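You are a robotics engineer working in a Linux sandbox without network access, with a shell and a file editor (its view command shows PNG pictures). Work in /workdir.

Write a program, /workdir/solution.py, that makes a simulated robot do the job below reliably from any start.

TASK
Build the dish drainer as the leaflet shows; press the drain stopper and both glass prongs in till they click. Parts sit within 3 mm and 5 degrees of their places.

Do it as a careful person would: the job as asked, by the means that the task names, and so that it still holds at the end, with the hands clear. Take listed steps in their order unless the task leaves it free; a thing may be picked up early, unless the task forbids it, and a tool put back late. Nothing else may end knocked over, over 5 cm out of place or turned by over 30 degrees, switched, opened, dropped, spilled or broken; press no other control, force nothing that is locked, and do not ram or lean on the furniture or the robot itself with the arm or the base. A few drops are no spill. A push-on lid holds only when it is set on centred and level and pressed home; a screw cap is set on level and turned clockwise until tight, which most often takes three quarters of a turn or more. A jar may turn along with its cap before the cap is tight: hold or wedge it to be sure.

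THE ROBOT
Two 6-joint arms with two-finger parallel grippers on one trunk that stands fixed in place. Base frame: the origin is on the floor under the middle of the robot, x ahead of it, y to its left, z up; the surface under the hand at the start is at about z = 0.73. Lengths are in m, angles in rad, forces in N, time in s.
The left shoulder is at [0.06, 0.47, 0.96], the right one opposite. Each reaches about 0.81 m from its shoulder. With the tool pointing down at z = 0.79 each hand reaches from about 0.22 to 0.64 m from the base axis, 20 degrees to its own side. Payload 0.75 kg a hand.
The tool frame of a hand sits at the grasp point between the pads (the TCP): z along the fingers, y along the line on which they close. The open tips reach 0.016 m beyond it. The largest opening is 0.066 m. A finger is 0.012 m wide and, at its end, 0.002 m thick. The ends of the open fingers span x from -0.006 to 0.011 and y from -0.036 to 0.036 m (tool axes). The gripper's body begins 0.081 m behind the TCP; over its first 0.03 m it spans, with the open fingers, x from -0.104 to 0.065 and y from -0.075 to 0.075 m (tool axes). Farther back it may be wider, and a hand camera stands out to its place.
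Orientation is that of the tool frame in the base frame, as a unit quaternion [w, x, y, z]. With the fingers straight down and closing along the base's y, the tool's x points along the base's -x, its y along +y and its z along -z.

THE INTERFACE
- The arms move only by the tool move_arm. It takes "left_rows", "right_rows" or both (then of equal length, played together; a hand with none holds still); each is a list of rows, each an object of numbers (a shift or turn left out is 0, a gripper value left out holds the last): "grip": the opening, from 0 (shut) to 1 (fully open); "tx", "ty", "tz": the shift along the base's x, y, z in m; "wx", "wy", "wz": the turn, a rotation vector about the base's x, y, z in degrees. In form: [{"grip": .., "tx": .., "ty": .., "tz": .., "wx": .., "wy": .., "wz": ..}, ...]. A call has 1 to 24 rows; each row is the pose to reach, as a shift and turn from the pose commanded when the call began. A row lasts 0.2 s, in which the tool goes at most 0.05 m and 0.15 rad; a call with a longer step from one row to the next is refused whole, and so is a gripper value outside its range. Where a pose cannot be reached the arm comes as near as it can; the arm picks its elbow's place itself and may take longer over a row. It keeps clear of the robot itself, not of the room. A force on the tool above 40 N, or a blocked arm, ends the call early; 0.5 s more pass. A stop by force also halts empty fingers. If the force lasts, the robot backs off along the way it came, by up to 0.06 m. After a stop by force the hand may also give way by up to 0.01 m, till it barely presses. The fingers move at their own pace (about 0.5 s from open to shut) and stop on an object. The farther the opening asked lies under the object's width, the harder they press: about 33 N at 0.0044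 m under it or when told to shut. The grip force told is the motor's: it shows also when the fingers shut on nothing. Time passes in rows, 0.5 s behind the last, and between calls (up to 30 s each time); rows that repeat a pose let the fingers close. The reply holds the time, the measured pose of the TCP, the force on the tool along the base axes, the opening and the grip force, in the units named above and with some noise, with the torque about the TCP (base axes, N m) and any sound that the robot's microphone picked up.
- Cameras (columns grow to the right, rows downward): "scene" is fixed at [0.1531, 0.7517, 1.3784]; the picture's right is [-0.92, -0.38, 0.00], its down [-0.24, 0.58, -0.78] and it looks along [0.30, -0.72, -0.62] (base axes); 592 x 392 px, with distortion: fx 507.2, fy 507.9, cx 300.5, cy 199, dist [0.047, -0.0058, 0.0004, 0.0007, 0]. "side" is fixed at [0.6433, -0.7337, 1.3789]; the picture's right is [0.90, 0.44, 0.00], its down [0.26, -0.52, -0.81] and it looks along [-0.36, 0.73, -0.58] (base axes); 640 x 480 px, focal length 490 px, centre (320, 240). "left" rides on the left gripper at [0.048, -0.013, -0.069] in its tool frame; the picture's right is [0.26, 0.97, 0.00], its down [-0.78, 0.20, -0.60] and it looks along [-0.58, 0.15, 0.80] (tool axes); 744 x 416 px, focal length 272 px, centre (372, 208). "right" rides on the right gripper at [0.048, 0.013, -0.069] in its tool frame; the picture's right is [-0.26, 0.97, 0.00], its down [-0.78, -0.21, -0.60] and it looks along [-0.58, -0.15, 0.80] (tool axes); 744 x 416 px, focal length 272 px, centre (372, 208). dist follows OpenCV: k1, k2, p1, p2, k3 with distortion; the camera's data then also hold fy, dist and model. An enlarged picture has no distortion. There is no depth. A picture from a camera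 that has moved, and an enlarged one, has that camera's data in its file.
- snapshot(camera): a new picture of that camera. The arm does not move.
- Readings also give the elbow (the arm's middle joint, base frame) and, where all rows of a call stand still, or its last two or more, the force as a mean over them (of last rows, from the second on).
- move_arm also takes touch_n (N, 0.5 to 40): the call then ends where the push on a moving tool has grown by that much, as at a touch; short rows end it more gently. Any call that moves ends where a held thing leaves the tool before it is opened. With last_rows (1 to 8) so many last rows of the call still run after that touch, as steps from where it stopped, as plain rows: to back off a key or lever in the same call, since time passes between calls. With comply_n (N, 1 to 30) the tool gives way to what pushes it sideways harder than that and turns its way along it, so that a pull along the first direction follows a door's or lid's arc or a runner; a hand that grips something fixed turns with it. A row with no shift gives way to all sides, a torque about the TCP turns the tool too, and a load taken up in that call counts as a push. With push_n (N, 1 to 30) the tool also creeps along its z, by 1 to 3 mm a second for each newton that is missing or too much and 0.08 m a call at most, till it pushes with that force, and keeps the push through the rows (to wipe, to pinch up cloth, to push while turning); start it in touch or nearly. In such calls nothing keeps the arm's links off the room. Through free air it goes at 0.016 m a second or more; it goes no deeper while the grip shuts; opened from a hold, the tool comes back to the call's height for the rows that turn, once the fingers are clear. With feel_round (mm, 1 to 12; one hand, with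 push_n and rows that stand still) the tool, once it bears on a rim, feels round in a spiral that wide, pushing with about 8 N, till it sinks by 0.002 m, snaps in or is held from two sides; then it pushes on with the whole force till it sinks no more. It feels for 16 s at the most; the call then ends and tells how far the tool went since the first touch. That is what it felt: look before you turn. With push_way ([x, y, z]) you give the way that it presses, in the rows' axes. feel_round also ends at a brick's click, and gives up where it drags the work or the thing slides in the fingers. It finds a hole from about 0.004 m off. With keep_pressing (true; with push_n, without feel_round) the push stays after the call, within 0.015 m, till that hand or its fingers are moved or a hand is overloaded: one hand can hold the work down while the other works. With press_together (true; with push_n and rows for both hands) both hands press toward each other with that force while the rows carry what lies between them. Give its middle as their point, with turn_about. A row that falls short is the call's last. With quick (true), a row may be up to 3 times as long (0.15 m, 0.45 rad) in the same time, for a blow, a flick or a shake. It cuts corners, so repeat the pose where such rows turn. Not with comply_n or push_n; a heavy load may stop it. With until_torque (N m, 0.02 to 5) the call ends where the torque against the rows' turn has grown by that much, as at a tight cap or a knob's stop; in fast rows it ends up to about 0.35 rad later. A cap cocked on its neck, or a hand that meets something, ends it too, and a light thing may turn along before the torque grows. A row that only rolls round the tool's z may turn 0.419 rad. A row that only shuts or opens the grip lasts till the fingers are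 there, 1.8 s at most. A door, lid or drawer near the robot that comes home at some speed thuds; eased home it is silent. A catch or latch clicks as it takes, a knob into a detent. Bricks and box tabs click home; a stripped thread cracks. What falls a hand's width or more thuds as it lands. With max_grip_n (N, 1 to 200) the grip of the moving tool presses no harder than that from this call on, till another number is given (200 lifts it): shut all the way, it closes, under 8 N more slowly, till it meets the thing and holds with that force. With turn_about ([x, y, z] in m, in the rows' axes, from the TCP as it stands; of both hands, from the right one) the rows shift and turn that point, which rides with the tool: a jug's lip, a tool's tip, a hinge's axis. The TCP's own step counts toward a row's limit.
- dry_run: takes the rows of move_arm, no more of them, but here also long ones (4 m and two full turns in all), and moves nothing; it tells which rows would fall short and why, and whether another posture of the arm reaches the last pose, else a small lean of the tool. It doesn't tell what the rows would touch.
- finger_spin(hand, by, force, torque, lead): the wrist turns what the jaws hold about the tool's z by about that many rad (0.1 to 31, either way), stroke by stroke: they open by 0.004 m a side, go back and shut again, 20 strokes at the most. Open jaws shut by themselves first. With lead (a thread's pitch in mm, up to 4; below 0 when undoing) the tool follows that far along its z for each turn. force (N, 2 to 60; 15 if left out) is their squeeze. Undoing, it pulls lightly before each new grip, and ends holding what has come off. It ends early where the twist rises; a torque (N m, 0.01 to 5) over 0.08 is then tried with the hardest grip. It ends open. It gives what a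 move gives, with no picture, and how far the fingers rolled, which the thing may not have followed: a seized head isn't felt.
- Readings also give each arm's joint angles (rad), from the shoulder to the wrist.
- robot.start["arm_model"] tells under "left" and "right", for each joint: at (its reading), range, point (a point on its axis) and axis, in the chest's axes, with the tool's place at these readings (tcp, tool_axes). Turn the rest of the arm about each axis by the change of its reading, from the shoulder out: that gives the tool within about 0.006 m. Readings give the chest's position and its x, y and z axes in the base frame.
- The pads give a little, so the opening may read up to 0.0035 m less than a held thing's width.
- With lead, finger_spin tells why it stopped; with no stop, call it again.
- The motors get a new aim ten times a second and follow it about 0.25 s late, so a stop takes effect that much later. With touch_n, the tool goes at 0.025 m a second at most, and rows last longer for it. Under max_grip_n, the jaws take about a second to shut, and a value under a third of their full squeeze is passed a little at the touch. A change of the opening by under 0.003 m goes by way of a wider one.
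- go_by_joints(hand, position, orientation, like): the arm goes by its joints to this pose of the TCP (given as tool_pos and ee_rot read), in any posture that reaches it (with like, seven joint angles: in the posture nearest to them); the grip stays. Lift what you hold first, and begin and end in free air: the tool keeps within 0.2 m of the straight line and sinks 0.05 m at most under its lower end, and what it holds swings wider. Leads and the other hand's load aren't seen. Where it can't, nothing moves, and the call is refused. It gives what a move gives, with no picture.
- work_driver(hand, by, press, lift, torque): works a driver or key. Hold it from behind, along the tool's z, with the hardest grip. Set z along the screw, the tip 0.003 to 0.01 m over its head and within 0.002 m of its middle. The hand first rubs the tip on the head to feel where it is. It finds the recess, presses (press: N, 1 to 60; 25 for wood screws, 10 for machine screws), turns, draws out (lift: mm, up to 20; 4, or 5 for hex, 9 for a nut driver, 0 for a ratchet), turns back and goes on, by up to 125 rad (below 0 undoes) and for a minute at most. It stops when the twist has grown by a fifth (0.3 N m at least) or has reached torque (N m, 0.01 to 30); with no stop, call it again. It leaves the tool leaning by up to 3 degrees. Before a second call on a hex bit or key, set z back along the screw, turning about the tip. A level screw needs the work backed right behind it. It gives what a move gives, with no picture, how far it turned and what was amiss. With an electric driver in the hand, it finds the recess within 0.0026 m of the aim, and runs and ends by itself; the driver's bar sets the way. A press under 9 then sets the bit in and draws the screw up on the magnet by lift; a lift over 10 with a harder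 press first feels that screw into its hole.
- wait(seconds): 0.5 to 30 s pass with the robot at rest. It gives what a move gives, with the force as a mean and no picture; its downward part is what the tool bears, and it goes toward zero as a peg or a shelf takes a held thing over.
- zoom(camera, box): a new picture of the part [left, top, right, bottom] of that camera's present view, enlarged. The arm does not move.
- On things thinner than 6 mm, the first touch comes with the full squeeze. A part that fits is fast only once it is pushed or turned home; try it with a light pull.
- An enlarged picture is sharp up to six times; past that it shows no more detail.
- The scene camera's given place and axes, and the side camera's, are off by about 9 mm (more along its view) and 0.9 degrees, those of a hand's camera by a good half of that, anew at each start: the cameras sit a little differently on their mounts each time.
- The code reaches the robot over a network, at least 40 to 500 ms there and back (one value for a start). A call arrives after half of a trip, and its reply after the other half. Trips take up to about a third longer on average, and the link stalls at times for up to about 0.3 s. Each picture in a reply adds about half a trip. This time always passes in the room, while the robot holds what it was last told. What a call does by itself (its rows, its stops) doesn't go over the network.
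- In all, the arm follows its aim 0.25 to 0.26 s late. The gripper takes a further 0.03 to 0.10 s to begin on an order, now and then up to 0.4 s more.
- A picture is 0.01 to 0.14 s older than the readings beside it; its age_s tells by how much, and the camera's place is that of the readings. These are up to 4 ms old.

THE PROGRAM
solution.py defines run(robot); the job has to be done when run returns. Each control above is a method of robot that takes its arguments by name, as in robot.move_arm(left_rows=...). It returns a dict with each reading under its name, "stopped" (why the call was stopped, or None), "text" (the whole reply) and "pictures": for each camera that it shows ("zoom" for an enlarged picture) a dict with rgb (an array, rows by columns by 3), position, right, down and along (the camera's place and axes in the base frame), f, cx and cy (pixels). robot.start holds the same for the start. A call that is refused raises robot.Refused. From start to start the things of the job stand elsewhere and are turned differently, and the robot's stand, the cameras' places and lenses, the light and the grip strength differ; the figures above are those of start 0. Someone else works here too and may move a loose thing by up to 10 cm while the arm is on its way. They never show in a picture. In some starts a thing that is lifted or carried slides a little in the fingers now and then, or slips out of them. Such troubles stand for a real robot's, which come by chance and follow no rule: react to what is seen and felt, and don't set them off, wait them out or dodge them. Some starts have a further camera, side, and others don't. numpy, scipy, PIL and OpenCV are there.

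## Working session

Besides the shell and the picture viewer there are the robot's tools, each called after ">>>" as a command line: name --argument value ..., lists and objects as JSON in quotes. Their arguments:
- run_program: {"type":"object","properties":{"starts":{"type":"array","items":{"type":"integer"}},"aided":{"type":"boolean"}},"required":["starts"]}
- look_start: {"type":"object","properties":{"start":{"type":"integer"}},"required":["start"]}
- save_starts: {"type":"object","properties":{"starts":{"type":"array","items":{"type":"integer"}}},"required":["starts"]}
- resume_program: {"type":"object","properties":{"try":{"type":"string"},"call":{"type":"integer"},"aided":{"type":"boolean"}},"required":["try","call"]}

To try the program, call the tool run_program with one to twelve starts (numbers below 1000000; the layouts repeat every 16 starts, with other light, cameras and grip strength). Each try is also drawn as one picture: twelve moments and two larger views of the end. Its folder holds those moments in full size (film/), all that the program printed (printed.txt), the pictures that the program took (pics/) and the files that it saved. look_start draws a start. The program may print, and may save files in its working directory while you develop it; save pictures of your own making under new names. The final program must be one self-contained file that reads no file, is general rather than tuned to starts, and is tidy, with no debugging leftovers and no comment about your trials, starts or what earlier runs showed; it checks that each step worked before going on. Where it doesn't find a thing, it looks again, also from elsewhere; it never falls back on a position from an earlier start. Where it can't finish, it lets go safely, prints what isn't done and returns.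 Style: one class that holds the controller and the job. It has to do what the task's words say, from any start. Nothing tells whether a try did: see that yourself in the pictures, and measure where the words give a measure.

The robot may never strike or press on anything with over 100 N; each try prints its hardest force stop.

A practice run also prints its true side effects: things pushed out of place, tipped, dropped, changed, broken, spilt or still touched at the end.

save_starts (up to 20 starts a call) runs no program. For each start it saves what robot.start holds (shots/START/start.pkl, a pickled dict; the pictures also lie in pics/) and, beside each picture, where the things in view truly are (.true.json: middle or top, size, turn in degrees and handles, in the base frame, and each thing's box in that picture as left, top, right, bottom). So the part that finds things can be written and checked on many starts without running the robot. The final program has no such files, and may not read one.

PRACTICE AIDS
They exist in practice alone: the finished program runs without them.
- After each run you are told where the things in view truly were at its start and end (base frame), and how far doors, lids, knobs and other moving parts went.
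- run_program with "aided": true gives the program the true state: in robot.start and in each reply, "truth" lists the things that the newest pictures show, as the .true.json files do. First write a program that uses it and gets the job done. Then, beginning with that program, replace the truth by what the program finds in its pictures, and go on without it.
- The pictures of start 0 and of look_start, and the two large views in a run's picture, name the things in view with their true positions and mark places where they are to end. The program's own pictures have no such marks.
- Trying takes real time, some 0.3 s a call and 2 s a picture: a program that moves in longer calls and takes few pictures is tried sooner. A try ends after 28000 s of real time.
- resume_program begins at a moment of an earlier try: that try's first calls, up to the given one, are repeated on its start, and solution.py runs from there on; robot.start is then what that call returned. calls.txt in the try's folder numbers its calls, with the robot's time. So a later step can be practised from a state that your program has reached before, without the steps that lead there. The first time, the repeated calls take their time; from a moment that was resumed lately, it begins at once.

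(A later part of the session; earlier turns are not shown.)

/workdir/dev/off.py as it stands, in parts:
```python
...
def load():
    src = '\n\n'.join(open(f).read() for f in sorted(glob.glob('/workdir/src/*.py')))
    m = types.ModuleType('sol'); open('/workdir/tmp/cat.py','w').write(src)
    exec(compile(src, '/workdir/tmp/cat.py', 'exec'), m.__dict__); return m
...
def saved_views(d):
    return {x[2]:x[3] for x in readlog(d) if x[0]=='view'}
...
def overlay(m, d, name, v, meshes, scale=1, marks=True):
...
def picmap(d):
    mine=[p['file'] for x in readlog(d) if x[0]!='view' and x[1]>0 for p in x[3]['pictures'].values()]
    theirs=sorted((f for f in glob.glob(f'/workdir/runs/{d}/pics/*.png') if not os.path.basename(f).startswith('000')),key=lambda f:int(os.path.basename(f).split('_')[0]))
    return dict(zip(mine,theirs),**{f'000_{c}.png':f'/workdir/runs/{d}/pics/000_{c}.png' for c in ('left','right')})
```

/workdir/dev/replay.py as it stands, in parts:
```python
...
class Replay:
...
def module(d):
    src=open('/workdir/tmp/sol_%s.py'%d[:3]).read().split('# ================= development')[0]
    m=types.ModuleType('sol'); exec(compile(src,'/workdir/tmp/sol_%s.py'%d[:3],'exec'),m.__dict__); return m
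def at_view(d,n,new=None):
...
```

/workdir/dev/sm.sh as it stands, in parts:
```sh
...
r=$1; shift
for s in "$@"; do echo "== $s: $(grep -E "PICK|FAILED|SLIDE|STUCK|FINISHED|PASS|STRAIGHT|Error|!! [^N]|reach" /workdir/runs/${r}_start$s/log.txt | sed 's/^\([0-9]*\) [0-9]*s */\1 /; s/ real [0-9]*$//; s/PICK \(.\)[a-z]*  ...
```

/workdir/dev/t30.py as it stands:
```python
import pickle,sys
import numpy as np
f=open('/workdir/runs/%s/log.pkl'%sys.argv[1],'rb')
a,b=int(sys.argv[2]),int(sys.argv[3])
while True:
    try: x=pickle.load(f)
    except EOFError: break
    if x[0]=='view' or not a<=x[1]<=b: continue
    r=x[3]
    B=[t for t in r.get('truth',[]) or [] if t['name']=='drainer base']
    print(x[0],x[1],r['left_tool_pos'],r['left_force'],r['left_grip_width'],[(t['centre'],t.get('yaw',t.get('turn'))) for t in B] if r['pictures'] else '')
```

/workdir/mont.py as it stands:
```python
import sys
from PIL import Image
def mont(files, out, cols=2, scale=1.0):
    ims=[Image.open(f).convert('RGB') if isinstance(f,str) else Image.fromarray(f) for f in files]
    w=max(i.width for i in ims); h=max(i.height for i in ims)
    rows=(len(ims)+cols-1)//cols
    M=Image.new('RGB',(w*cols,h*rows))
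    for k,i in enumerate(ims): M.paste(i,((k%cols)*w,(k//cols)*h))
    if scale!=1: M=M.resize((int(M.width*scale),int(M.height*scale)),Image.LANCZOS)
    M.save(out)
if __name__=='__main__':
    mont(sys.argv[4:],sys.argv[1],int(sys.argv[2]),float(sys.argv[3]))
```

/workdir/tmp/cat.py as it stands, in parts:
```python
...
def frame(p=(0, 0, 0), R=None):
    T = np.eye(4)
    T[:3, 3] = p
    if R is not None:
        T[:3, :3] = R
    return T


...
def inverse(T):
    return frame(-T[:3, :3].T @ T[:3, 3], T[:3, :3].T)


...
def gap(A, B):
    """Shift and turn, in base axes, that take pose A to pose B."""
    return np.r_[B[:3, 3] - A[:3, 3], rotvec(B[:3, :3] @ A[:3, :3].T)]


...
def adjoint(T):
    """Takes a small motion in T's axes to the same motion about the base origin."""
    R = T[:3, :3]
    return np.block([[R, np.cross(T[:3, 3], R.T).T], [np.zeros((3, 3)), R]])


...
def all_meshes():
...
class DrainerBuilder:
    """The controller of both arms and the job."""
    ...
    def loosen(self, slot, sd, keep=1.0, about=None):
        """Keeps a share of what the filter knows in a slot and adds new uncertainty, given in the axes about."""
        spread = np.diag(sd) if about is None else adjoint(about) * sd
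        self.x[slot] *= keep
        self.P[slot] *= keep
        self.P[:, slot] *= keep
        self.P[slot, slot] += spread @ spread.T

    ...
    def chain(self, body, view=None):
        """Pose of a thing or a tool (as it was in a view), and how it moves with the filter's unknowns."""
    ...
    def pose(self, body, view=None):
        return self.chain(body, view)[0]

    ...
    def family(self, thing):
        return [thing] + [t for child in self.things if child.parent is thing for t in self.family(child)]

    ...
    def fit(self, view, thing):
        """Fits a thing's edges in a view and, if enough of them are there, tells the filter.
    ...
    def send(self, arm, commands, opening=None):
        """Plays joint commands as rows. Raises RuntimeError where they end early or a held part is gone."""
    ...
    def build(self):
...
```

View /workdir/tmp/a.png

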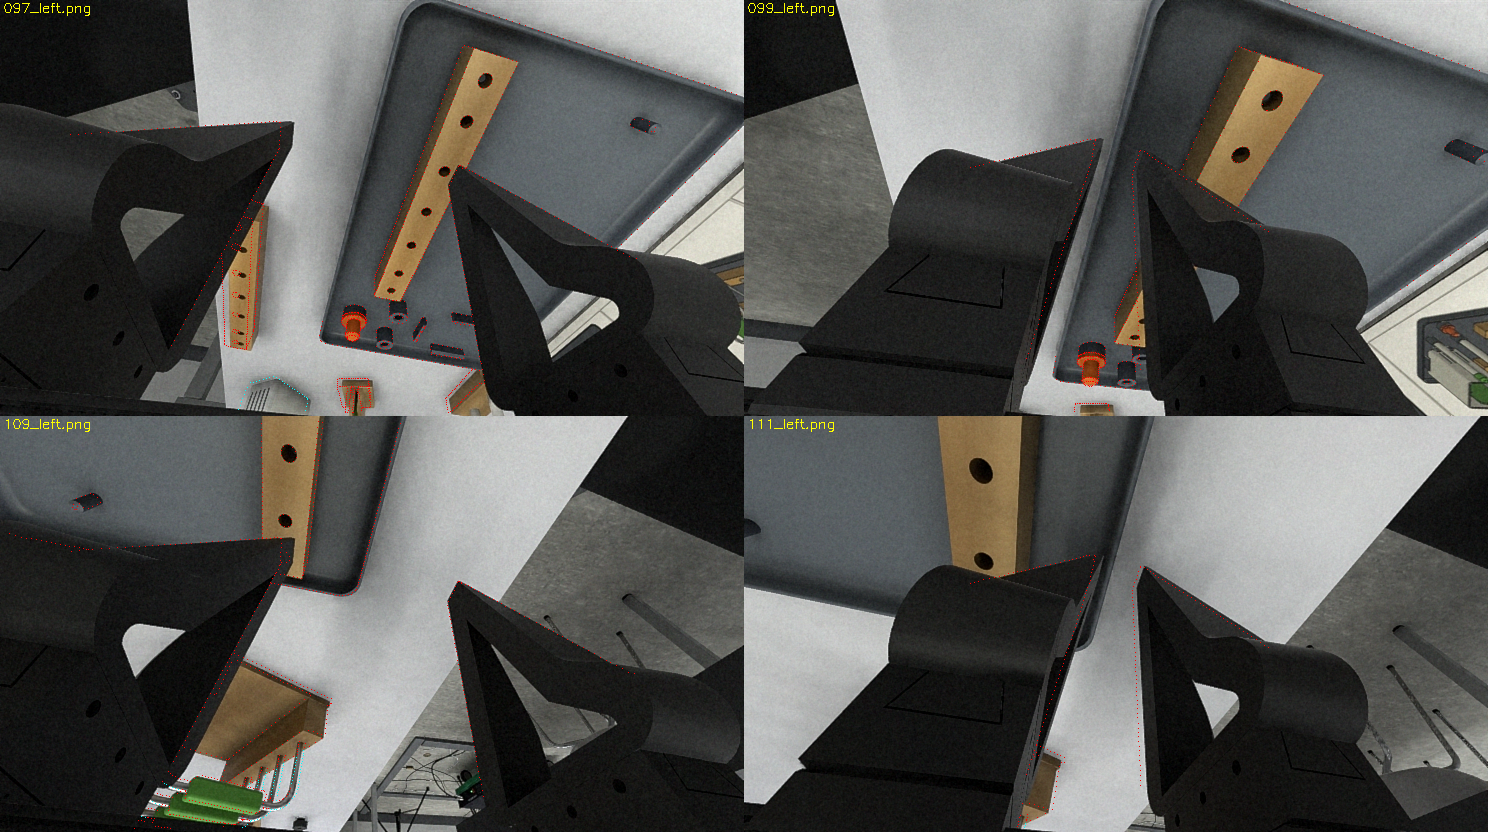

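```bash
cd /workdir/dev; sed -i "s/r\['left_tool_pos'\],r\['left_force'\],r\['left_grip_width'\]/r.get('left_tool_pos'),r.get('left_force'),r.get('left_grip_width')/" t30.py; python3 t30.py 021_start26 93 114; sed -n 130,429p ../src/a_geo.py
```

```text
snapshot 93 None None None [([0.571, 0.01, 0.742], -89.0)]
move_arm 94 [0.5188, 0.0836, 0.8009] [13.7, -9.6, -6.2] 0.038 
move_arm 95 [0.4681, 0.1086, 0.8288] [-0.8, 0.5, -7.9] 0.0661 
move_arm 96 [0.4689, 0.1081, 0.8299] [-3.7, 3.0, -7.7] 0.0661 
snapshot 97 None None None [([0.571, 0.01, 0.742], -89.0)]
move_arm 98 [0.4693, 0.1082, 0.7783] [4.2, -4.9, 6.1] 0.0164 
snapshot 99 None None None [([0.571, 0.01, 0.742], -89.0)]
move_arm 100 [0.4696, 0.1095, 0.767] [-4.4, 2.5, 4.5] 0.0164 
move_arm 101 [0.4721, 0.1091, 0.7543] [-14.6, 12.0, 4.1] 0.0164 
move_arm 102 [0.474, 0.108, 0.7535] [-17.8, 16.6, 11.8] 0.0158 
move_arm 103 [0.4741, 0.108, 0.7535] [-18.5, 18.1, 12.5] 0.0158 
move_arm 104 [0.4741, 0.1079, 0.7535] [-3.1, 2.6, 4.8] 0.0158 
move_arm 105 [0.4741, 0.1078, 0.7536] [-2.2, 2.9, 3.7] 0.016 
move_arm 106 [0.4731, 0.1075, 0.7944] [-2.0, 2.0, -7.7] 0.0164 
move_arm 107 [0.4729, 0.113, 0.8137] [-5.1, 4.9, -5.9] 0.0655 
move_arm 108 [0.4712, 0.1151, 0.8286] [12.0, -10.5, -5.3] 0.0655 
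snapshot 109 None None None [([0.571, 0.01, 0.742], -89.0)]
move_arm 110 [0.4638, 0.117, 0.775] [8.6, -7.6, 2.1] 0.0166 
snapshot 111 None None None [([0.571, 0.01, 0.742], -89.0)]
move_arm 112 [0.4635, 0.1165, 0.7736] [-2.2, 2.4, -2.5] 0.0166 
move_arm 113 [0.4636, 0.1165, 0.7738] [-3.1, 1.7, -3.9] 0.0166 
move_arm 114 [0.4647, 0.1149, 0.8232] [-2.2, 1.4, -7.7] 0.0166 


def joints_for(shoulder, T):
    """Elbow-up joint angles for one tool pose or a stack of them."""
    w = wrist_of(T) - shoulder
    upper, crook = norm(UPPER_ARM), np.arctan2(UPPER_ARM[0], UPPER_ARM[2])
    bend = np.arccos(np.clip((norm(w) ** 2 - upper ** 2 - FOREARM ** 2) / (2 * upper * FOREARM), -1, 1))
    waist = np.arctan2(w[..., 1], w[..., 0])
    lift = (np.arctan2(norm(w[..., :2]), w[..., 2])
            - np.arctan2(FOREARM * np.sin(bend), upper + FOREARM * np.cos(bend)))
    forearm = Rotation.from_euler('ZY', np.c_[waist.ravel(), (lift + bend).ravel()])
    R = forearm.inv().as_matrix().reshape(waist.shape + (3, 3)) @ T[..., :3, :3]
    return np.stack([waist, lift - crook, bend + crook, np.arctan2(R[..., 1, 2], R[..., 0, 2]),
                     np.arccos(np.clip(R[..., 2, 2], -1, 1)), np.arctan2(R[..., 2, 1], -R[..., 2, 0])], -1)


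def jacobian(shoulder, q, point):
    _, axes, places = forward(shoulder, q)
    return np.c_[np.cross(axes, point - places), axes].T


def strain(shoulder, T):
    """A cost for tool poses that passes 1 near the ends of the arm's reach and of its joints' ranges."""
    q = np.abs(joints_for(shoulder, T))
    span = norm(wrist_of(T) - shoulder)
    excess = [(span - 0.55) / 0.035, (0.26 - span) / 0.06, (q[..., 3] - 1.2) / 0.8, (0.75 - q[..., 4]) / 0.35,
              (q[..., 4] - 1.85) / 0.22, (q[..., 5] - 2.0) / 0.7]
    return sum(np.maximum(e, 0) ** 4 for e in excess) + 0.05 * q[..., 5]


def hand_balls(opening, side):
    """Balls (x, y, z, radius) in tool axes that cover the fingers, the gripper and its camera."""
    finger = [(0, 1, 14.5, 1.5), (7, 1, 14.5, 1.5), (-2, 4, 5, 3), (8, 4, 5, 3), (-5, 8, -8, 6), (8, 8, -8, 6),
              (-9, 12, -25, 9), (8, 12, -25, 9), (-13, 16, -47, 12), (16, 16, -47, 12), (-10, 18, -70, 13),
              (8, 18, -70, 13)]
    fingers = np.array([(x, s * y, z, r) for x, y, z, r in finger for s in (-1, 1)])
    body = [(x, y, -98, 19) for x in (-12, 12) for y in (-58, -29, 0, 29, 58)]
    body += [(x, y, -90, 9) for x in (-22, 22) for y in (-66, 66)]
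    body += [(52, -15 * side, -73, 17), (-84, 0, -114, 35), (-45, 0, -130, 24)]
    body += [(0, 0, z, 36) for z in (-140, -170, -200)]
    travel = np.vstack([np.sign(fingers) * [0, 0.5, 0, 0], np.zeros((len(body), 4))])
    return np.vstack([fingers, body]) * MM + np.multiply.outer(opening, travel)


def tightness(room, margin):
    """A cost that rises from 0 at the margin to 4 where there is no room."""
    return 4 * np.maximum(1 - room / margin, 0) ** 2


def box_distance(points, box):
    T, half = box
    d = np.abs((points - T[:3, 3]) @ T[:3, :3]) - half
    return norm(np.maximum(d, 0)) + np.minimum(d.max(-1), 0)


# ---------------------------------------------------------------- part models, in mm

# Red, green, blue, and whether the brightness depends too much on the light to be relied on.
PAINT = dict(table=(175, 175, 180, 0), tray=(92, 100, 112, 0), floor=(76, 83, 93, 0), hole=(22, 20, 20, 0),
             wood=(165, 130, 85, 0), green=(90, 155, 62, 0), orange=(200, 100, 42, 0), white=(205, 207, 202, 1),
             rim=(205, 207, 202, 1), inner=(120, 122, 117, 0), steel=(170, 170, 170, 1), finger=(0, 0, 0, 0))


def skin(rings, paints, at=(0, 0, 0)):
    """Triangles between successive rings. A paint marked '~' gives no edges worth fitting."""
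    count, n = rings.shape[:2]
    i, j = np.meshgrid(np.arange(count - 1), np.arange(n), indexing='ij')
    a, b = i * n + j, i * n + (j + 1) % n
    faces = np.stack([a, b, b + n, a, b + n, a + n], -1).reshape(-1, 3)
    paints = [paints] * (count - 1) if isinstance(paints, str) else paints
    return rings.reshape(-1, 3) + at, faces, np.repeat(paints, 2 * n)


def lathe(profile, paints, at=(0, 0, 0), half=None, n=6):
    """Sweeps a profile of (radius, z) round an axis or a rectangle; a radius of None closes it."""
    if half is None:
        angle = np.arange(4 * n) * np.pi / 2 / n
        core, out = 0, np.c_[np.cos(angle), np.sin(angle)]
    else:
        corners = np.array([[1, 1], [-1, 1], [-1, -1], [1, -1]])
        angle = (np.arange(4)[:, None] + np.linspace(0, 1, n + 1)).ravel() * np.pi / 2
        core, out = np.repeat(corners * half, n + 1, 0), np.c_[np.cos(angle), np.sin(angle)] if n else corners
    rings = [np.c_[0 * out if r is None else core + r * out, np.full(len(out), z)] for r, z in profile]
    return skin(np.array(rings, float), paints, at)


def block(half_x, half_y, bottom, top, paints, at=(0, 0, 0)):
    return lathe([(None, bottom), (0, bottom), (0, top), (None, top)], paints, at, (half_x, half_y), 0)


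def turned(piece, vector, at):
    return piece[0] @ rot(vector).T + at, piece[1], piece[2]


def slab(half_x, half_y, half_z, corner, edge, height):
    """A green block with rounded corners in its x-z outline and rounded edges at its y faces."""
    end = [(corner - edge * (1 - np.cos(a)), half_y - edge * (1 - np.sin(a))) for a in np.radians([0, 30, 60, 88])]
    end.append((None, half_y))
    piece = lathe([(r, -z) for r, z in end[::-1]] + end, 'green', half=(half_x - corner, half_z - corner), n=3)
    return turned(piece, (np.pi / 2, 0, 0), (0, 0, height))


def bead(outer, inner, top, r):
    """Profile of a wall's rounded top."""
    angles = np.radians([0, 30, 60, 90])
    return ([(outer - r + r * np.cos(a), top - r + r * np.sin(a)) for a in angles]
            + [(inner + r - r * np.sin(a), top - r + r * np.cos(a)) for a in angles])


def mesh(pieces):
    starts = np.cumsum([0] + [len(p[0]) for p in pieces])
    V = np.vstack([p[0] for p in pieces]) * MM
    F = np.vstack([p[1] + s for p, s in zip(pieces, starts)])
    N = np.cross(V[F[:, 1]] - V[F[:, 0]], V[F[:, 2]] - V[F[:, 0]])
    real = norm(N) > 1e-12
    F, N, marked = F[real], N[real] / norm(N[real])[:, None], np.concatenate([p[2] for p in pieces])[real]
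    paint = np.char.lstrip(marked, '~')
    sides = {}
    for face, corners in enumerate(F.tolist()):
        for a, b in zip(corners, corners[1:] + corners[:1]):
            sides.setdefault((min(a, b), max(a, b)), []).append(face)
    edges, pairs = map(np.array, zip(*[(e, f) for e, f in sides.items() if len(f) == 2]))
    fold = (N[pairs[:, 0]] * N[pairs[:, 1]]).sum(1)
    colour = np.array([PAINT[p] for p in paint], float)
    sharp = (fold < 0.78) | (colour[pairs[:, 0]] != colour[pairs[:, 1]]).any(1)
    keep = (sharp | (fold < 0.9999)) & (paint == marked)[pairs].all(1)
    return Record(V=V, F=F, N=N, paint=paint, colour=colour,
                  edges=edges[keep], pairs=pairs[keep], sharp=sharp[keep],
                  middle=(V.max(0) + V.min(0)) / 2, half=(V.max(0) - V.min(0)) / 2,
                  corners=np.array(list(product(*zip(V.min(0), V.max(0))))))


def outline_of(model, paint, count=240):
    """Points spread along a model's edges, taken from the middle of those that have a certain paint."""
    A, D = model.V[model.edges[:, 0]], np.diff(model.V[model.edges], axis=1)[:, 0]
    length = np.r_[0, np.cumsum(norm(D))]
    s = (np.arange(count) + 0.5) * length[-1] / count
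    k = np.searchsorted(length, s) - 1
    points, painted = A[k] + ((s - length[k]) / norm(D[k]))[:, None] * D[k], model.paint[model.pairs[k, 0]] == paint
    middle = points[painted].mean(0)
    return Record(points=points - middle, middle=middle, painted=painted, directions=D[k], sharp=model.sharp[k],
                  normals=model.N[model.pairs[k].T])


DRAIN = (110, -74)
RAILS = [(-46, -55), (-46, 55)]
CUP = (113, 44)
SOCKETS = [(85, -34), (135, -34)]
HOOP_HOLES = [-64, -32, 0, 32, 64]
HOOP_TOP = (0, 0, 95 * MM)
# Heights of the middles and half sizes of boxes that cover a hoop.
HOOP_BOXES = [(95, (6, 28, 7)), (93, (3, 48, 5)), (45, (3, 58, 45))]


def base_mesh():
    pieces = [lathe([(None, 0), (11, 0)] + bead(11, 8, 20, 1.3) + [(8, 8), (None, 8)],
                    ['~tray'] + ['tray'] * 4 + ['~tray'] * 5 + ['~floor'], half=(148.5, 93.5), n=4)]
    for (x, y), end in product(RAILS, (-86, 86)):
        pieces.append(lathe([(None, 8), (3, 8), (3, 20.5), (1.5, 22), (None, 22)], 'tray', (x + end, y, 0), n=4))
    for place, outer, inner, top in [(s, 8.9, 4.2, 24) for s in SOCKETS] + [(DRAIN, 12.45, 8.3, 17)]:
        profile = [(None, 8), (outer, 8), (outer, top), (inner + 1, top), (inner, top - 0.7), (inner, 8.1), (None, 8.1)]
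        pieces.append(lathe(profile, ['tray'] * 4 + ['hole', '~hole'], (*place, 0)))
    for quarter in range(4):
        d, length = ((28.8, 20), (42.8, 16))[quarter % 2]
        cut = [(d, 8), (d + 4, 8), (d + 4, 18.5), (d + 1.6, 18.5), (d, 16.3)]
        core = [np.mean(cut, 0)] * 5
        rings = [[(x, y, z) for x, z in c] for c, y in ((core, length), (cut, length), (cut, -length), (core, -length))]
        pieces.append(turned(skin(np.array(rings), 'tray'), (0, 0, quarter * np.pi / 2), (*CUP, 0)))
    return mesh(pieces)


def rail_mesh():
    holes = [lathe([(3.61, 22.02), (3.6, 22.02), (None, 22.02)], ['wood', 'hole'], (x, 0, 0), n=4)
             for x in [-86, 86] + HOOP_HOLES]
    return mesh([block(98, 12, 0, 22, 'wood')] + holes)


def hoop_mesh():
    leg = [(55, 0, 0, 0), (55, 0, 0, 1.8), (55, 1.5, 0, 3), (55, 40, 0, 3)]
    leg += [(37 + 18 * np.cos(a), 77 + 18 * np.sin(a), a, 3) for a in np.linspace(0, np.pi / 2, 6)]
    wire = leg + [(-y, z, np.pi - a, r) for y, z, a, r in leg[::-1]]
    u = np.arange(12) * np.pi / 6
    rings = [np.c_[r * np.cos(u), y + r * np.sin(u) * np.cos(a), z + r * np.sin(u) * np.sin(a)] for y, z, a, r in wire]
    return mesh([skin(np.array(rings), 'steel'), slab(6, 28, 7, 2.5, 2.5, 95)])


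def cup_mesh():
    pieces = [lathe([(None, 0), (6, 0)] + bead(6, 3.5, 90, 0.8) + [(3.5, 3), (None, 3)],
                    ['white'] * 2 + ['rim'] * 6 + ['inner', 'inner', '~inner'], half=(22, 36), n=4)]
    pieces += [block(3, 1.5, 3, 85, ['~inner', 'inner', 'white'], (x, y, 0)) for x in (-22.5, 22.5) for y in (-4, 4)]
    return mesh(pieces)


def prong_mesh():
    profile = [(None, 0), (3, 0), (4, 1), (4, 14), (7, 14), (7, 99), (8, 99), (8, 110), (4, 114), (None, 114)]
    return mesh([lathe(profile, ['white'] * 5 + ['green'] * 4)])


def stopper_mesh():
    profile = [(None, 0), (7, 0), (8, 1), (8, 7), (12.5, 7), (12.5, 10.2), (7, 10.2), (7, 25), (5, 27), (None, 27)]
    return mesh([lathe(profile, 'orange')])


def finger_mesh(opening):
    # Sections along a finger: z, front edge, back edge, thickness. The fingers toe in by 6 degrees.
    cuts = [(16, 8.6, -1.5, 1.25), (-11.8, 14.1, -11.4, 10.8), (-29.8, 17.75, -17.95, 16.7), (-40.8, 20.1, -22, 19.6),
            (-45.8, 27.3, -23.9, 18.6), (-51.8, 27.5, -26, 19), (-58.8, 25, -26, 19), (-80, 20, -22, 19)]
    rings = []
    for z, front, back, thick in cuts:
        y = opening / MM / 2 + 0.1025 * max(14.2 - z, 0)
        rings.append([(front, y, z), (back, y, z), (back, y + thick, z), (front, y + thick, z)])
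    rings = np.array([[np.mean(rings[0], 0)] * 4] + rings + [[np.mean(rings[-1], 0)] * 4])
    paints = ['finger'] * 5 + ['~finger'] * 4
    return mesh([skin(rings, paints), skin(rings[:, ::-1] * [1, -1, 1], paints)])


def all_meshes():
    bars = [block(98, 12, 6, 44, 'wood', (0, y, 0)) for y in (-55, 55)]
    cheeks = [block(32, 2.5, 10, 40, 'wood', (0, y, 0)) for y in (-5, 5)]
    return {'base': base_mesh(), 'stopper': stopper_mesh(), 'rail': rail_mesh(), 'hoop': hoop_mesh(),
            'cup': cup_mesh(), 'divider': mesh([slab(24.5, 2, 52.5, 8, 0.8, 52.5)]), 'prong': prong_mesh(),
            'hoop holder': mesh([block(100, 70, 0, 6, 'wood')] + bars),
            'divider rack': mesh([block(35, 22, 0, 10, 'wood')] + cheeks),
            'prong holder': mesh([block(50, 25, 0, 20, 'wood')])}


# ---------------------------------------------------------------- the kit

# What each holder carries, where, and how deep (mm).
STOCK = {'hoop holder': [('hoop', (38 * k, 0, 8), 36) for k in range(-2, 3)],
         'divider rack': [('divider', (0, 0, 10), 30)],
         'prong holder': [('prong', (x, 0, 6), 14) for x in (-26, 26)]}

# The leaflet's order: part, its place on the base, depth of its fit (mm).
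STEPS = ([('stopper', (*DRAIN, 10), 7)] + [('rail', (*p, 8), 14) for p in RAILS]
         + [('hoop', (RAILS[0][0] + x, 0, 8), 22) for x in HOOP_HOLES]
         + [('cup', (*CUP, 8), 10.5), ('divider', (*CUP, 11), 84)] + [('prong', (*p, 10), 14) for p in SOCKETS])
# The round parts, which are also those that click.
ROUND = ('stopper', 'prong')
# The paint by which a part that has fallen over is spotted.
TELLTALE = {'stopper': 'orange', 'rail': 'wood', 'hoop': 'green', 'divider': 'green', 'prong': 'green'}

# Ways to hold each part: height of the pads, their largest shift along the part, width between them,
# opening on approach (all mm), heading and largest tilt (degrees).
HOLDS = {'stopper': [(20, 0, 14, 36, 0, 40)],
         'rail': [(14, 60, 24, 38, 0, 35)],
         'hoop': [(98.5, 19, 12, 24, 90, 70)],
         'cup': [(78, 24, 56, 66, 90, 45)],
         'divider': [(99, 12, 4, 24, 0, 50), (96, 0, 49, 64, 90, 20)],
         'prong': [(104.5, 0, 16, 34, 0, 45)]}
# The same for taking a part from its side, with the hand's turn from upright (tilt, lean) and how far
# the pads stay short of the part's middle. These serve to pick a part up or pass it on, not to fit it.
SIDE_HOLDS = {'stopper': [(20, 0, 14, 30, 0, 45, 90, 0, 2), (7, 0, 25, 40, 0, 45, 110, 0, 2)],
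              'rail': [(11, 60, 22, 38, 0, 30, 0, 90, 3)],
              'hoop': [(95, 19, 14, 30, 90, 45, 0, 90, 3)],
              'divider': [(45, 0, 49, 64, 90, 30, 90, 0, 6)],
              'prong': [(60, 0, 14, 30, 0, 45, 90, 0, 3)]}

# Poses of a part's middle at which it may change hands.
MEETINGS = np.array([frame((0.36, 0, 0.99), Rotation.from_euler('ZYX', angles, degrees=True).as_matrix())
                     for angles in product(range(0, 360, 15), range(-90, 91, 30), range(-90, 91, 45))])

# Rounds of places to look over the table from: x, y to the hand's own side, heading, tilt.
LOOKOUTS = [[(0.32, 0.2, 10, -20), (0.38, 0.26, 10, -10), (0.44, 0.2, 10, 0)],
            [(0.52, 0.3, -20, 0), (0.5, 0.42, 30, -5), (0.33, 0.38, -20, -20)]]


def hold_rows(model, height, farthest, width, opening, heading, most, side_tilt=0, side_lean=0, short=0):
    """For each hold of one sort: tool pose in the part's axes, width, opening, cost, and if it serves for fitting."""
    upright = not (side_tilt or side_lean)
    shifts = np.unique(np.linspace(-farthest, farthest, 5 if upright else 3))
    for shift, tilt, side in product(shifts, range(-most, most + 1, 5 if upright else 15), [1] if upright else [-1, 1]):
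        pads = np.array([0, 0, height]) + shift * attitude(heading, 0)[:, 0]
        tool = frame(pads * MM, attitude(heading, tilt + side * side_tilt, side * side_lean))
        # A part that is held off its middle swings this far if the grip gives.
        swing = np.arctan2(abs(shift), abs(height - model.middle[2] / MM))
        cost = 0.25 * (tilt / min(most, 55)) ** 2 + 0.4 * swing + (not upright)
        yield tool @ frame(-PAD - [0, 0, short * MM]), width * MM, opening * MM, cost, upright


def all_holds(kind, model):
    """A part's holds, the spins that leave it the same, and the leans with which a hold may be taken."""
    rows = [row for sort in HOLDS[kind] + SIDE_HOLDS.get(kind, []) for row in hold_rows(model, *sort)]
    tools, width, opening, cost, upright = map(np.array, zip(*rows))
    angles = np.array([0, -12, 12, -21, 21, -30, 30] if kind == 'rail' else [0])
    pads = frame((0, 0, HOLDS[kind][0][0] * MM))
    return Record(tools=tools, width=width, opening=opening, cost=cost + 5 * (width - width.min()), upright=upright,
                  spins=np.array([flat(yaw=a * DEG) for a in range(0, 360, 30 if kind in ROUND else 180)]),
                  leans=np.array([pads @ frame((0, 0, 0.14 * MM * abs(a)), rot((a * DEG, 0, 0))) @ inverse(pads)
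                                  for a in angles]),
                  lean_cost=np.abs(angles) / 18, passes=None)


def new_seat(kind, parent, rel, depth):
    return Record(kind=kind, parent=parent, rel=rel, depth=depth, lift=0.1 if kind == 'hoop' else depth + 0.03,
                  part=None, slides=0, fills=0)


def seats_on(parent, listed):
    return [new_seat(kind, parent, frame(np.array(place) * MM), depth * MM) for kind, place, depth in listed]
```

```bash
cd /workdir/runs; for f in 019_*/log.txt 020_*/log.txt 021_*/log.txt; do awk -v f=$f '/SLIDE/{s=1; line=$0; last=""} s&&/steer/{last=last " | " $4 " " $5 " " $6} s&&/ grip /{print f, line, last, $NF; s=0}' $f; done | sed 's/\/log.txt//; s/\]\[[-0-9.]*//g' | cut -c1-200
```

```text
019_start14 144 228s SLIDE R [-95 44] at [-47.0 -103.0 26.0]  | [3.0 1.0 1.1 | [-0.1 -1.2 -2.0 | [-0.7 -0.9 -1.9 0.0027
019_start6 126 148s SLIDE R [-90 45] at [97.0 103.0 26.0]  | [0.1 -0.3 -0.0 | [1.0 0.5 0.7 0.0028
020_start11 130 200s SLIDE L [-99 14] at [-47.0 -103.0 26.0]  | [-3.1 2.7 -2.7 | [-0.4 -0.7 -0.5 | [1.0 -0.6 1.4 0.0027
020_start16 87 113s SLIDE L [-24 9] at [-47.0 -103.0 26.0]  | [-1.2 1.0 -0.4 | [-2.2 1.2 -0.7 0.0027
020_start16 145 186s SLIDE L [-79 26] at [-47.0 -103.0 26.0]  | [-1.4 0.6 -0.9 | [-0.6 1.0 -1.3 0.0027
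020_start17 89 116s SLIDE L [-12 45] at [-158.0 3.0 26.0]  | [-1.0 0.5 0.1 | [-0.3 -0.8 -0.8 0.0028
020_start17 145 194s SLIDE L [-85 -27] at [3.0 -103.0 26.0]  | [-2.0 0.9 -2.5 | [0.4 0.1 -0.7 0.0028
020_start18 99 119s SLIDE L [-97 -76] at [-1.1 -103.0 26.4]  | [0.1 -0.7 0.5 | [-0.3 -0.3 0.2 0.0029
020_start18 145 177s SLIDE L [-14 62] at [-158.0 3.0 26.0]  | [-1.0 1.1 -2.3 | [1.4 0.7 -0.2 0.0029
020_start19 130 166s SLIDE L [-99 -9] at [3.0 -103.0 26.0]  | [-0.1 0.2 1.1 | [-0.5 -0.4 1.3 0.0027
020_start20 91 112s SLIDE L [-67 8] at [-47.0 -103.0 26.0]  | [-1.5 0.6 -0.8 | [2.2 -1.8 3.5 | [0.3 0.5 -0.1 0.0027
020_start20 152 188s SLIDE L [-42 -7] at [3.0 -103.0 26.0]  | [-0.6 0.2 -0.0 | [-0.4 0.2 -0.4 0.0027
020_start21 125 154s SLIDE L [-104 100] at [-97.0 -103.0 26.0]  | [-0.8 -0.2 0.9 | [-0.4 -0.4 0.1 0.0028
020_start23 126 179s SLIDE L [-100 68] at [-97.0 -103.0 26.0]  | [-0.8 0.2 2.3 | [1.3 -0.1 0.9 0.0028
021_start16 90 117s SLIDE L [-24 10] at [-47.0 -103.0 26.0]  | [-0.7 -0.0 0.4 | [-0.9 1.1 0.3 0.0027
021_start16 148 192s SLIDE L [-80 27] at [-47.0 -103.0 26.0]  | [-1.8 1.7 -2.6 | [1.9 -1.6 2.7 | [0.0 -0.5 0.7 0.0027
021_start18 99 119s SLIDE L [-98 -74] at [-1.1 -103.0 26.4]  | [-0.9 0.7 0.1 | [-0.8 1.2 0.6 0.0029
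021_start18 150 182s SLIDE L [-15 64] at [-158.0 3.0 26.0]  | [0.1 -0.7 -0.3 | [0.2 0.7 0.6 0.0029
021_start20 91 114s SLIDE L [-67 8] at [-47.0 -103.0 26.0]  | [-1.1 0.0 -0.4 | [-1.2 0.5 -0.0 0.0027
021_start20 149 188s SLIDE L [-45 -4] at [3.0 -103.0 26.0]  | [-1.4 1.8 -2.0 | [0.3 -1.0 0.4 0.0027
021_start24 127 200s SLIDE L [-88 57] at [-47.0 -103.0 26.0]  | [-0.2 0.4 1.2 | [0.1 0.1 0.8 0.0028
021_start25 90 119s SLIDE R [-76 1] at [-3.0 -103.0 26.0]  | [0.0 -0.2 0.1 | [0.4 1.4 1.0 0.0026
021_start25 167 223s SLIDE R [-31 2] at [-3.0 -103.0 26.0]  | [-0.2 -0.3 -0.7 | [-1.0 -0.3 -0.4 0.0026
021_start26 93 129s SLIDE L [-52 63] at [-97.0 -103.0 26.0]  | [-2.5 1.5 -2.8 | [1.9 -0.1 5.7 | [2.0 -0.2 5.7 0.016
021_start26 106 153s SLIDE L [-56 62] at [-103.0 -103.0 26.0]  0.0166
```

```bash
cd /workdir/dev; cat replay.py; cat ov.py; cat > t31.py <<'E'
import pickle,sys
import numpy as np
for run in sys.argv[1:]:
    f=open('/workdir/runs/%s/log.pkl'%run,'rb')
    last={}
    out={'left':[], 'right':[]}
    while True:
        try: x=pickle.load(f)
        except EOFError: break
        if x[0]!='view': continue
        d=x[3]; k=0 if d['arm']=='left' else 1
        M=d['fingers'][k][1]
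        p=(M@[0.003,0,0.009,1])[:3]*1e3
        if d['arm'] not in last or np.abs(p-last[d['arm']]).max()>0.35:
            out[d['arm']].append('%d:%s'%(x[1],np.round(p,1))); last[d['arm']]=p
    for a in out: print(run,a,*out[a])
E
python3 t31.py 021_start26 021_start25 021_start24
```

```text
"replay a logged run offline up to a call"
from off import *
from PIL import Image
class Halt(BaseException): pass
class Replay:
    Refused=ValueError
    def __init__(s,d,stop):
        s.d,s.stop,s.n=d,stop,0; s.L=[x for x in readlog(d) if x[0]!='view']; s.start=s.reply(0)
    def reply(s,n):
        r=s.L[n][3]
        for c,p in r['pictures'].items():
            if p['file'] in picmap(s.d): p['rgb']=np.array(Image.open(picmap(s.d)[p['file']]).convert('RGB'))
        return r
    def __getattr__(s,name):
        def call(**k):
            s.n+=1
            if s.n>s.stop or s.n>=len(s.L): raise Halt
            if s.L[s.n][0]!=name and not {name,s.L[s.n][0]}=={'zoom','snapshot'}: print('MISMATCH',s.n,name,s.L[s.n][0]); raise Halt
            return s.reply(s.n)
        return call
def module(d):
    src=open('/workdir/tmp/sol_%s.py'%d[:3]).read().split('# ================= development')[0]
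    m=types.ModuleType('sol'); exec(compile(src,'/workdir/tmp/sol_%s.py'%d[:3],'exec'),m.__dict__); return m
def at_view(d,n,new=None):
    "state right after the picture of call n was taken; returns module, builder, views"
    cache=f'/workdir/tmp/state_{d}_{n}.pkl'; m=module(d)
    if not os.path.exists(cache):
        r=Replay(d,n); b=m.DrainerBuilder(r); views=[]; nv=b.new_view
        def new_view(*a,**k):
            views.append(nv(*a,**k))
            if r.n>=n: raise Halt
            return views[-1]
        b.new_view=new_view
        try: b.build()
        except Halt: pass
        del b.new_view; b.robot=types.SimpleNamespace(start=r.start)
        pickle.dump((b.__dict__,views[-8:]),open(cache,'wb'))
    state,views=pickle.load(open(cache,'rb')); m=new or m
    b=m.DrainerBuilder.__new__(m.DrainerBuilder); b.__dict__.update(state)
    return m,b,views
"ov.py run cols scale n n n (negative n: no marks)"
from off import *
from PIL import Image
m=load(); meshes=m.all_meshes(); d=sys.argv[1]; V=saved_views(d); ims=[]; sc=float(sys.argv[3])
for n in map(int,sys.argv[4:]):
    name=min(picmap(d),key=lambda k:abs(int(k.split('_')[0])-abs(n))); f=picmap(d)[name]; s=sc*744/Image.open(f).width
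    ims.append(overlay(m,d,name,V[name],meshes,s,n>0) if name in V else cv2.resize(np.array(Image.open(f).convert('RGB')),None,fx=s,fy=s))
mont(ims,'/workdir/tmp/a.png',int(sys.argv[2]))
021_start26 left 12:[ -0.7 -14.   95.4] 184:[ -0.4 -14.2  95.7] 457:[ -0.2 -14.2  96.1]
021_start26 right 12:[-1.3 -8.9 98.6]
021_start25 left 12:[ -0.4 -12.2  87.6]
021_start25 right 12:[ 0.2 -7.9 91.2]
021_start24 left 12:[ 1.1 -6.4 90.8]
021_start24 right 12:[-0.7 -4.9 86.6]
```

```bash
cd /workdir/dev; cat > ovc.py <<'E'
"ovc.py run cols scale x0 y0 x1 y1 n n n : cropped overlays"
from off import *
from PIL import Image
m=load(); meshes=m.all_meshes(); d=sys.argv[1]; V=saved_views(d); ims=[]; sc=float(sys.argv[3]); x0,y0,x1,y1=[int(int(v)*sc) for v in sys.argv[4:8]]
for n in map(int,sys.argv[8:]):
    name=min(picmap(d),key=lambda k:abs(int(k.split('_')[0])-abs(n))); f=picmap(d)[name]; s=sc*744/Image.open(f).width
    im=overlay(m,d,name,V[name],meshes,s,n>0) if name in V else cv2.resize(np.array(Image.open(f).convert('RGB')),None,fx=s,fy=s)
    ims.append(np.ascontiguousarray((255*(im[y0:y1,x0:x1]/255.)**0.6).astype('u1')))
mont(ims,'/workdir/tmp/a.png',int(sys.argv[2]))
E
python3 ovc.py 021_start26 2 3 250 90 500 250 97 99 109 111
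```

```text
(no output)
```

View /workdir/tmp/a.png

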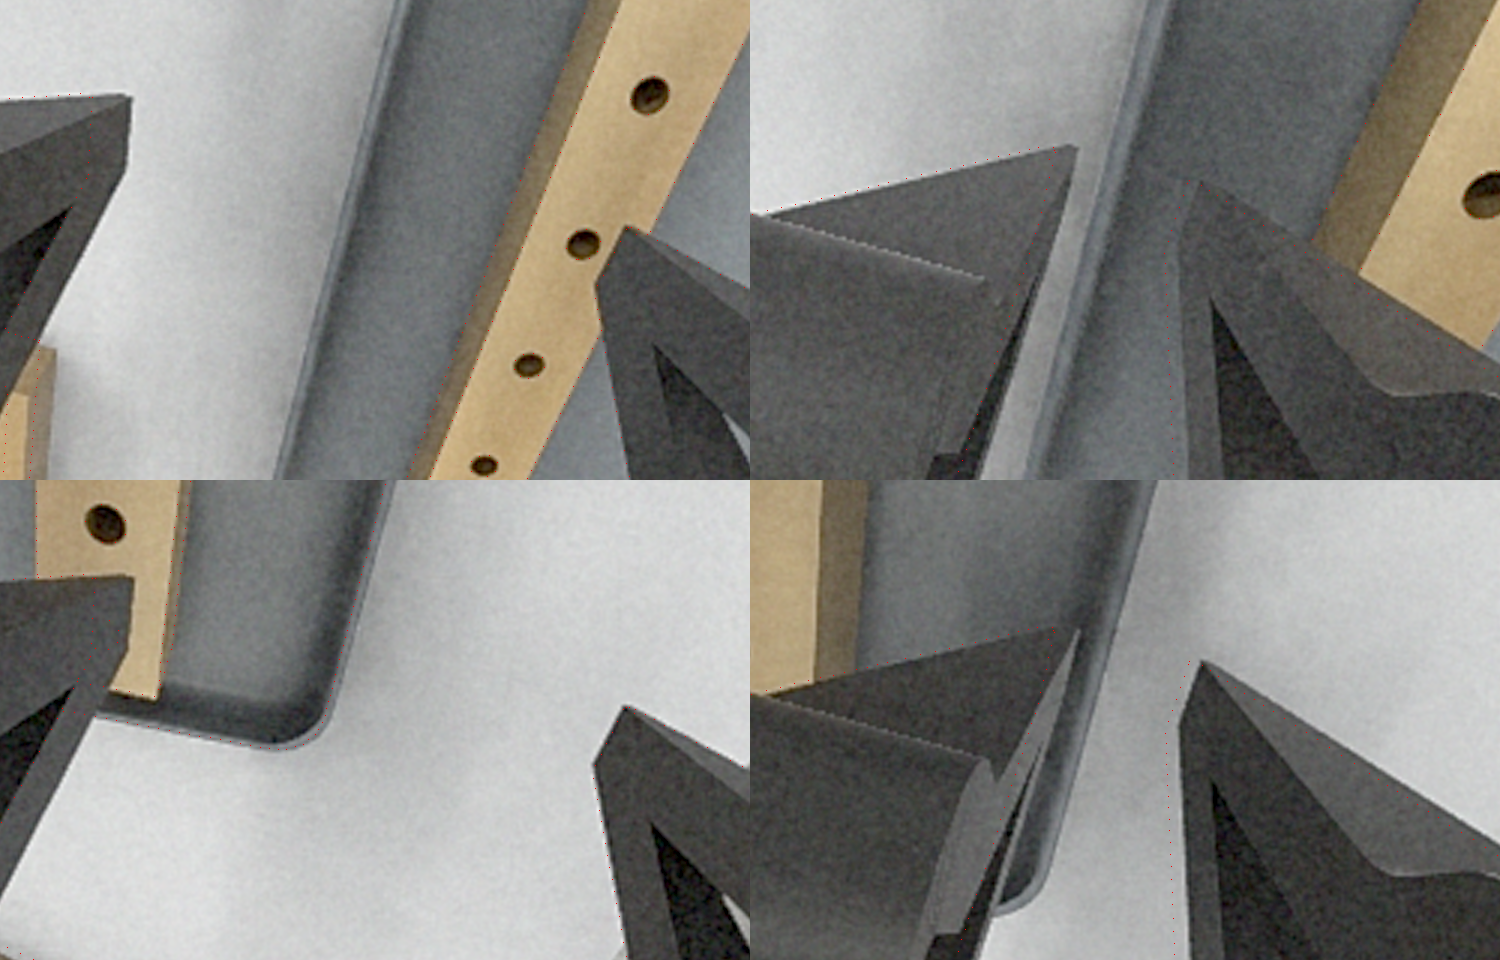

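```bash
cd /workdir/dev; cat > t32.py <<'E'
from replay import *
run=sys.argv[1]
for n in map(int,sys.argv[2:]):
    m,b,views=at_view(run,n,new=load()); v=views[-1]
    T0=b.pose(b.base); A0=b.pose(v.arm,v)
    (C,Gc),(T,G)=b.chain(v.camera,v),b.chain(b.base,v)
    H=m.adjoint(m.inverse(m.frame(A0[:3,3])))@(G-Gc); sd=np.sqrt(np.diag(H@b.P@H.T))
    b.loosen(v.slot,np.r_[[4e-3]*3,[0.02]*3])
    r=[[b.fit(v,t) for t in b.family(b.base)] for k in range(2)]
    A1=b.pose(v.arm,v); A1=T0@m.inverse(b.pose(b.base))@A1
    g=m.gap(A0,A1); print(n,'prior sd',np.round(sd[:3]*1e3,1),np.round(np.degrees(sd[3:]),2),'arm really',np.round(g[:3]*1e3,1),np.round(np.degrees(g[3:]),2),np.round(r[1],2).tolist(),'q',np.round(v.q[v.arm.name],2))
    print('   joints',np.round(np.degrees(b.x[v.arm.joint_slot][:6]),2),np.round(b.x[v.arm.joint_slot][6:],3),'drift',np.round(b.x[v.arm.drift_slot]*1e3,1),'mount',np.round(b.x[v.camera.slot]*1e3,1),'table',b.x[b.table.slot][2])
E
time python3 t32.py 021_start26 97 99 109 111
```

```text
97 prior sd [1.8 1.8 1.1] [0.36 0.38 0.34] arm really [-2.6  1.3  1.3] [-0.29 -0.1  -0.69] [[0.75, 245.0], [0.86, 291.0], [0.82, 105.0]] q [-0.72  0.89  0.93 -0.    1.39  0.83]
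   joints [-0.08 -0.87  0.48  0.34 -0.02  0.5 ] [ 0.011 -0.016  0.204 -0.018] drift [ 0.6 -0.4 -0.7 -0.5 -1.7 -0.2] mount [  2.6   8.   -6.7  -4.1 -11.    2.9] table -0.002522732266890316
99 prior sd [0.8 0.7 0.7] [0.19 0.2  0.19] arm really [-0.7  0.   0.7] [ 0.02  0.08 -0.1 ] [[0.85, 113.0], [0.84, 166.0], [0.83, 107.0]] q [-0.72  0.91  1.07 -0.01  1.17  0.83]
   joints [-0.11 -0.89  0.51  0.37 -0.12  0.5 ] [ 0.01  -0.014  0.205 -0.034] drift [ 0.4 -0.9 -1.4 -3.  -2.4  0.3] mount [  2.6   8.   -6.7  -4.5 -10.3   2.9] table -0.0025773892874534536
Setback: the fingers do not get to the base
109 prior sd [1.9 1.9 1.2] [0.34 0.37 0.32] arm really [ 3.  -0.1 -1.5] [-0.54 -0.63 -0.06] [[0.62, 115.0], [0.12, 125.0], [0.0, 0.0]] q [-0.71  0.89  0.94 -0.    1.4  -2.31]
   joints [-0.13 -0.91  0.55  0.39 -0.2   0.48] [ 0.01  -0.012  0.197 -0.032] drift [ 0.2 -0.8 -0.7 -0.9 -1.1  0.2] mount [  2.6   8.   -6.7  -4.5 -10.3   2.8] table -0.0026353173785878896
Setback: the fingers do not get to the base
111 prior sd [0.8 0.9 0.8] [0.3  0.25 0.21] arm really [-1.7 -0.2  0.1] [-0.61 -0.75  0.07] [[0.81, 86.0], [0.83, 123.0], [0.0, 0.0]] q [-0.72  0.87  1.16  0.    1.11 -2.32]
   joints [-0.12 -0.93  0.58  0.36 -0.15  0.54] [ 0.009 -0.013  0.22  -0.026] drift [ 0.5 -1.  -2.  -3.9  1.   0.6] mount [ 2.5  8.  -6.8 -4.2 -9.4  3. ] table -0.0028575990629735684
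real	0m57.336s
user	0m55.482s
sys	0m0.534s
```

```bash
cd /workdir/dev; sed -n 1,128p ../src/a_geo.py | grep -n "FRICTION_PLAY\|SOFTNESS" -B2; cat > t33.py <<'E'
from replay import *
run=sys.argv[1]; a,z=int(sys.argv[2]),int(sys.argv[3])
m=module(run); r=Replay(run,z); b=m.DrainerBuilder(r); send=b.send
def s(arm,commands,opening=None):
    q=arm.q
    send(arm,commands,opening)
    if r.n>=a: print(r.n,len(commands),'moved',np.round(1e3*(arm.q-q),1),'lag',np.round(1e3*(commands[-1]-arm.q),1),'play',np.round(1e3*arm.play,1),r.L[r.n][3][arm.name+'_force'],r.L[r.n][3][arm.name+'_moment'])
b.send=s
try: b.build()
except Halt: pass
E
python3 t33.py 021_start26 95 130
```

```text
101-REACH = 0.592
102-# How far each joint trails its command through friction, and how far it yields to a torque of 1 N m.
103:FRICTION_PLAY = np.array([1.8, 20, 5, 2, 3, 2.5]) * 1e-3
104:SOFTNESS = 1 / np.array([45, 130, 130, 45, 37, 10])
96 25 moved [-140.6  -12.5 -142.9  441.1  439.5 2788.5] lag [  -5.3  -80.5  114.8    3.9 -125.6   -2. ] play [ -1.8 -20.   -5.    2.    3.    2.5] [-3.7, 3.0, -7.7] [-0.35, -0.27, 0.09]
98 5 moved [  -0.3   19.1  142.5    2.2 -227.9   -7.1] lag [  5.4  32.7 -11.8  -5.6   3.1   2.7] play [ 1.8 20.   5.  -2.  -3.  -2.5] [4.2, -4.9, 6.1] [0.34, 0.25, -0.09]
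100 3 moved [  3.6  15.8   9.6  -4.5 -27.2   8.4] lag [ 2.3 19.7 -4.6 -0.4 -1.7 -1.5] play [ 1.8 20.   5.  -2.  -3.   2.5] [-4.4, 2.5, 4.5] [0.35, 0.32, 0.03]
101 3 moved [  2.4  32.9 -19.7   0.1 -11.2  -0.4] lag [ -0.1  22.6 -11.9   3.6   2.6  -6.2] play [ 1.8 20.  -5.   2.  -3.  -2.5] [-14.6, 12.0, 4.1] [0.37, 0.34, -0.06]
102 3 moved [ -0.5   1.9  -1.    3.8 -11.2  -2.1] lag [ -3.2  33.4 -11.1  -0.2   1.   -4.1] play [-1.8 20.  -5.   2.  -3.  -2.5] [-17.8, 16.6, 11.8] [0.22, 0.24, 0.07]
103 3 moved [ 0.1  1.8 -3.7  0.1  3.9 -2.8] lag [-3.3 31.5 -7.3 -4.3  3.1 -1.3] play [-1.8 20.  -5.  -2.   3.  -2.5] [-18.5, 18.1, 12.5] [-0.07, -0.46, -0.01]
104 2 moved [ 0.6  1.9 -3.8 -2.1  4.1 -1.4] lag [-0.6 -1.9  3.8  2.1 -4.1  1.4] play [0. 0. 0. 0. 0. 0.] [-3.1, 2.6, 4.8] [0.02, 0.02, 0.07]
105 1 moved [-0.1  0.1 -0.5  0.   0.4 -0.1] lag [-0.4 -2.   4.3  2.1 -4.5  1.5] play [0. 0. 0. 0. 0. 0.] [-2.2, 2.9, 3.7] [0.07, 0.14, 0.06]
106 8 moved [ -1.1 -64.  -19.9  -1.3  93.9   1.7] lag [  0.9 -40.2   1.8   1.    6.5  -1.4] play [ -0.1 -20.   -5.   -0.2   3.    0.3] [-2.0, 2.0, -7.7] [-0.35, -0.25, -0.04]
Setback: the fingers do not get to the base
108 24 moved [ 7.4000e+00 -1.5700e+01 -8.6900e+01  2.7000e+00  1.7070e+02 -3.1344e+03] lag [ 5.000e-01 -8.820e+01  1.359e+02 -1.000e-01 -1.387e+02 -1.500e+00] play [  1.8 -20.    5.    2.    3.   -2.5] [12.0, -10.5, -5.3] [0.07, 0.16, 0.01]
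110 5 moved [  -8.9  -12.3  212.8    7.3 -281.1  -18.1] lag [ 1.7 17.4 -3.1 -0.   0.7  6.3] play [-1.8 11.9  5.   2.  -3.  -2.5] [8.6, -7.6, 2.1] [0.22, 0.38, 0.02]
112 2 moved [-1.   0.   5.2 -0.2 -9.2 -0.9] lag [ 1.  -0.  -5.2  0.2  9.2  0.9] play [0. 0. 0. 0. 0. 0.] [-2.2, 2.4, -2.5] [-0.13, -0.3, -0.04]
113 1 moved [ 0.1 -0.1 -0.6 -0.   0.7  3. ] lag [ 0.9  0.1 -4.6  0.2  8.5 -2. ] play [0. 0. 0. 0. 0. 0.] [-3.1, 1.7, -3.9] [-0.21, -0.4, -0.02]
114 8 moved [  0.  -78.  -27.4  -2.7  97.6   6.8] lag [ -2.2 -22.   -3.5   0.4  11.5  -3.8] play [ -1.8 -20.   -5.   -2.    3.    2.5] [-2.2, 1.4, -7.7] [-0.24, -0.4, 0.0]
Setback: the base is not where it was
116 19 moved [ -35.  -188.1  -51.8  -43.5   59.6 2341.2] lag [ -14.2  -77.8  105.4   27.9 -108.6  -14. ] play [ -1.8 -20.    5.   -2.   -3.    2.5] [-1.3, 1.9, -8.3] [-0.28, -0.35, 0.08]
118 6 moved [ 178.3   22.8  -45.4 -173.    34.2  732.8] lag [ -5.2  13.6  10.8  23.8 -11.6  -6.3] play [ 1.8 20.  -5.  -2.   3.   2.5] [-20.0, 12.8, -5.1] [-0.13, -0.45, 0.15]
120 12 moved [ 457.   885.  -873.1  173.  -156.  -890.8] lag [  5.4   4.5 -17.4  -5.2  -6.    3.3] play [ 1.8 20.  -5.   2.  -3.  -2.5] [-17.3, -13.4, -1.8] [-0.33, 0.25, 0.05]
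123 25 moved [ -212.7    46.1   499.   -500.7  -616.1 -2600.1] lag [  -1.6   15.5   49.  -109.2  -79.4  104.3] play [-1.8 20.   5.  -2.  -3.   2.5] [3.9, -3.3, 5.0] [0.21, 0.27, -0.31]
125 5 moved [ -37.9  150.2  -83.7 -119.9 -109.3   94.6] lag [ -5.2  21.  -15.4  -0.3   0.5   2. ] play [-1.8 20.  -5.  -2.  -3.   2.5] [-8.8, 11.4, 6.1] [0.18, 0.31, -0.3]
127 3 moved [ -6.4  20.  -30.8  -4.2   4.1   0.8] lag [ -3.1  19.6  -5.7  12.8   1.  -14.3] play [-1.8 20.  -5.   2.   3.  -2.5] [-12.4, 13.5, 4.8] [-0.09, -0.28, 0.28]
128 3 moved [-13.2  45.7 -42.3   5.4  -6.4 -10.3] lag [ -1.8  18.   -5.3   7.1  -6.8 -12.3] play [-1.8 20.  -5.   2.  -3.  -2.5] [-10.1, 12.9, 7.0] [0.09, 0.32, -0.29]
129 3 moved [ -3.   14.1 -18.6   2.5  -4.4 -13.5] lag [-4.2 24.7 -7.3  5.4 -5.6 -3.6] play [-1.8 20.  -5.   2.  -3.  -2.5] [-10.9, 16.1, 9.0] [0.01, 0.44, -0.25]
130 2 moved [-1.7 -0.  -0.6  0.4 -5.6 -3.4] lag [ 1.7  0.   0.6 -0.4  5.6  3.4] play [0. 0. 0. 0. 0. 0.] [1.0, -1.1, -0.6] [0.03, -0.11, -0.07]
```

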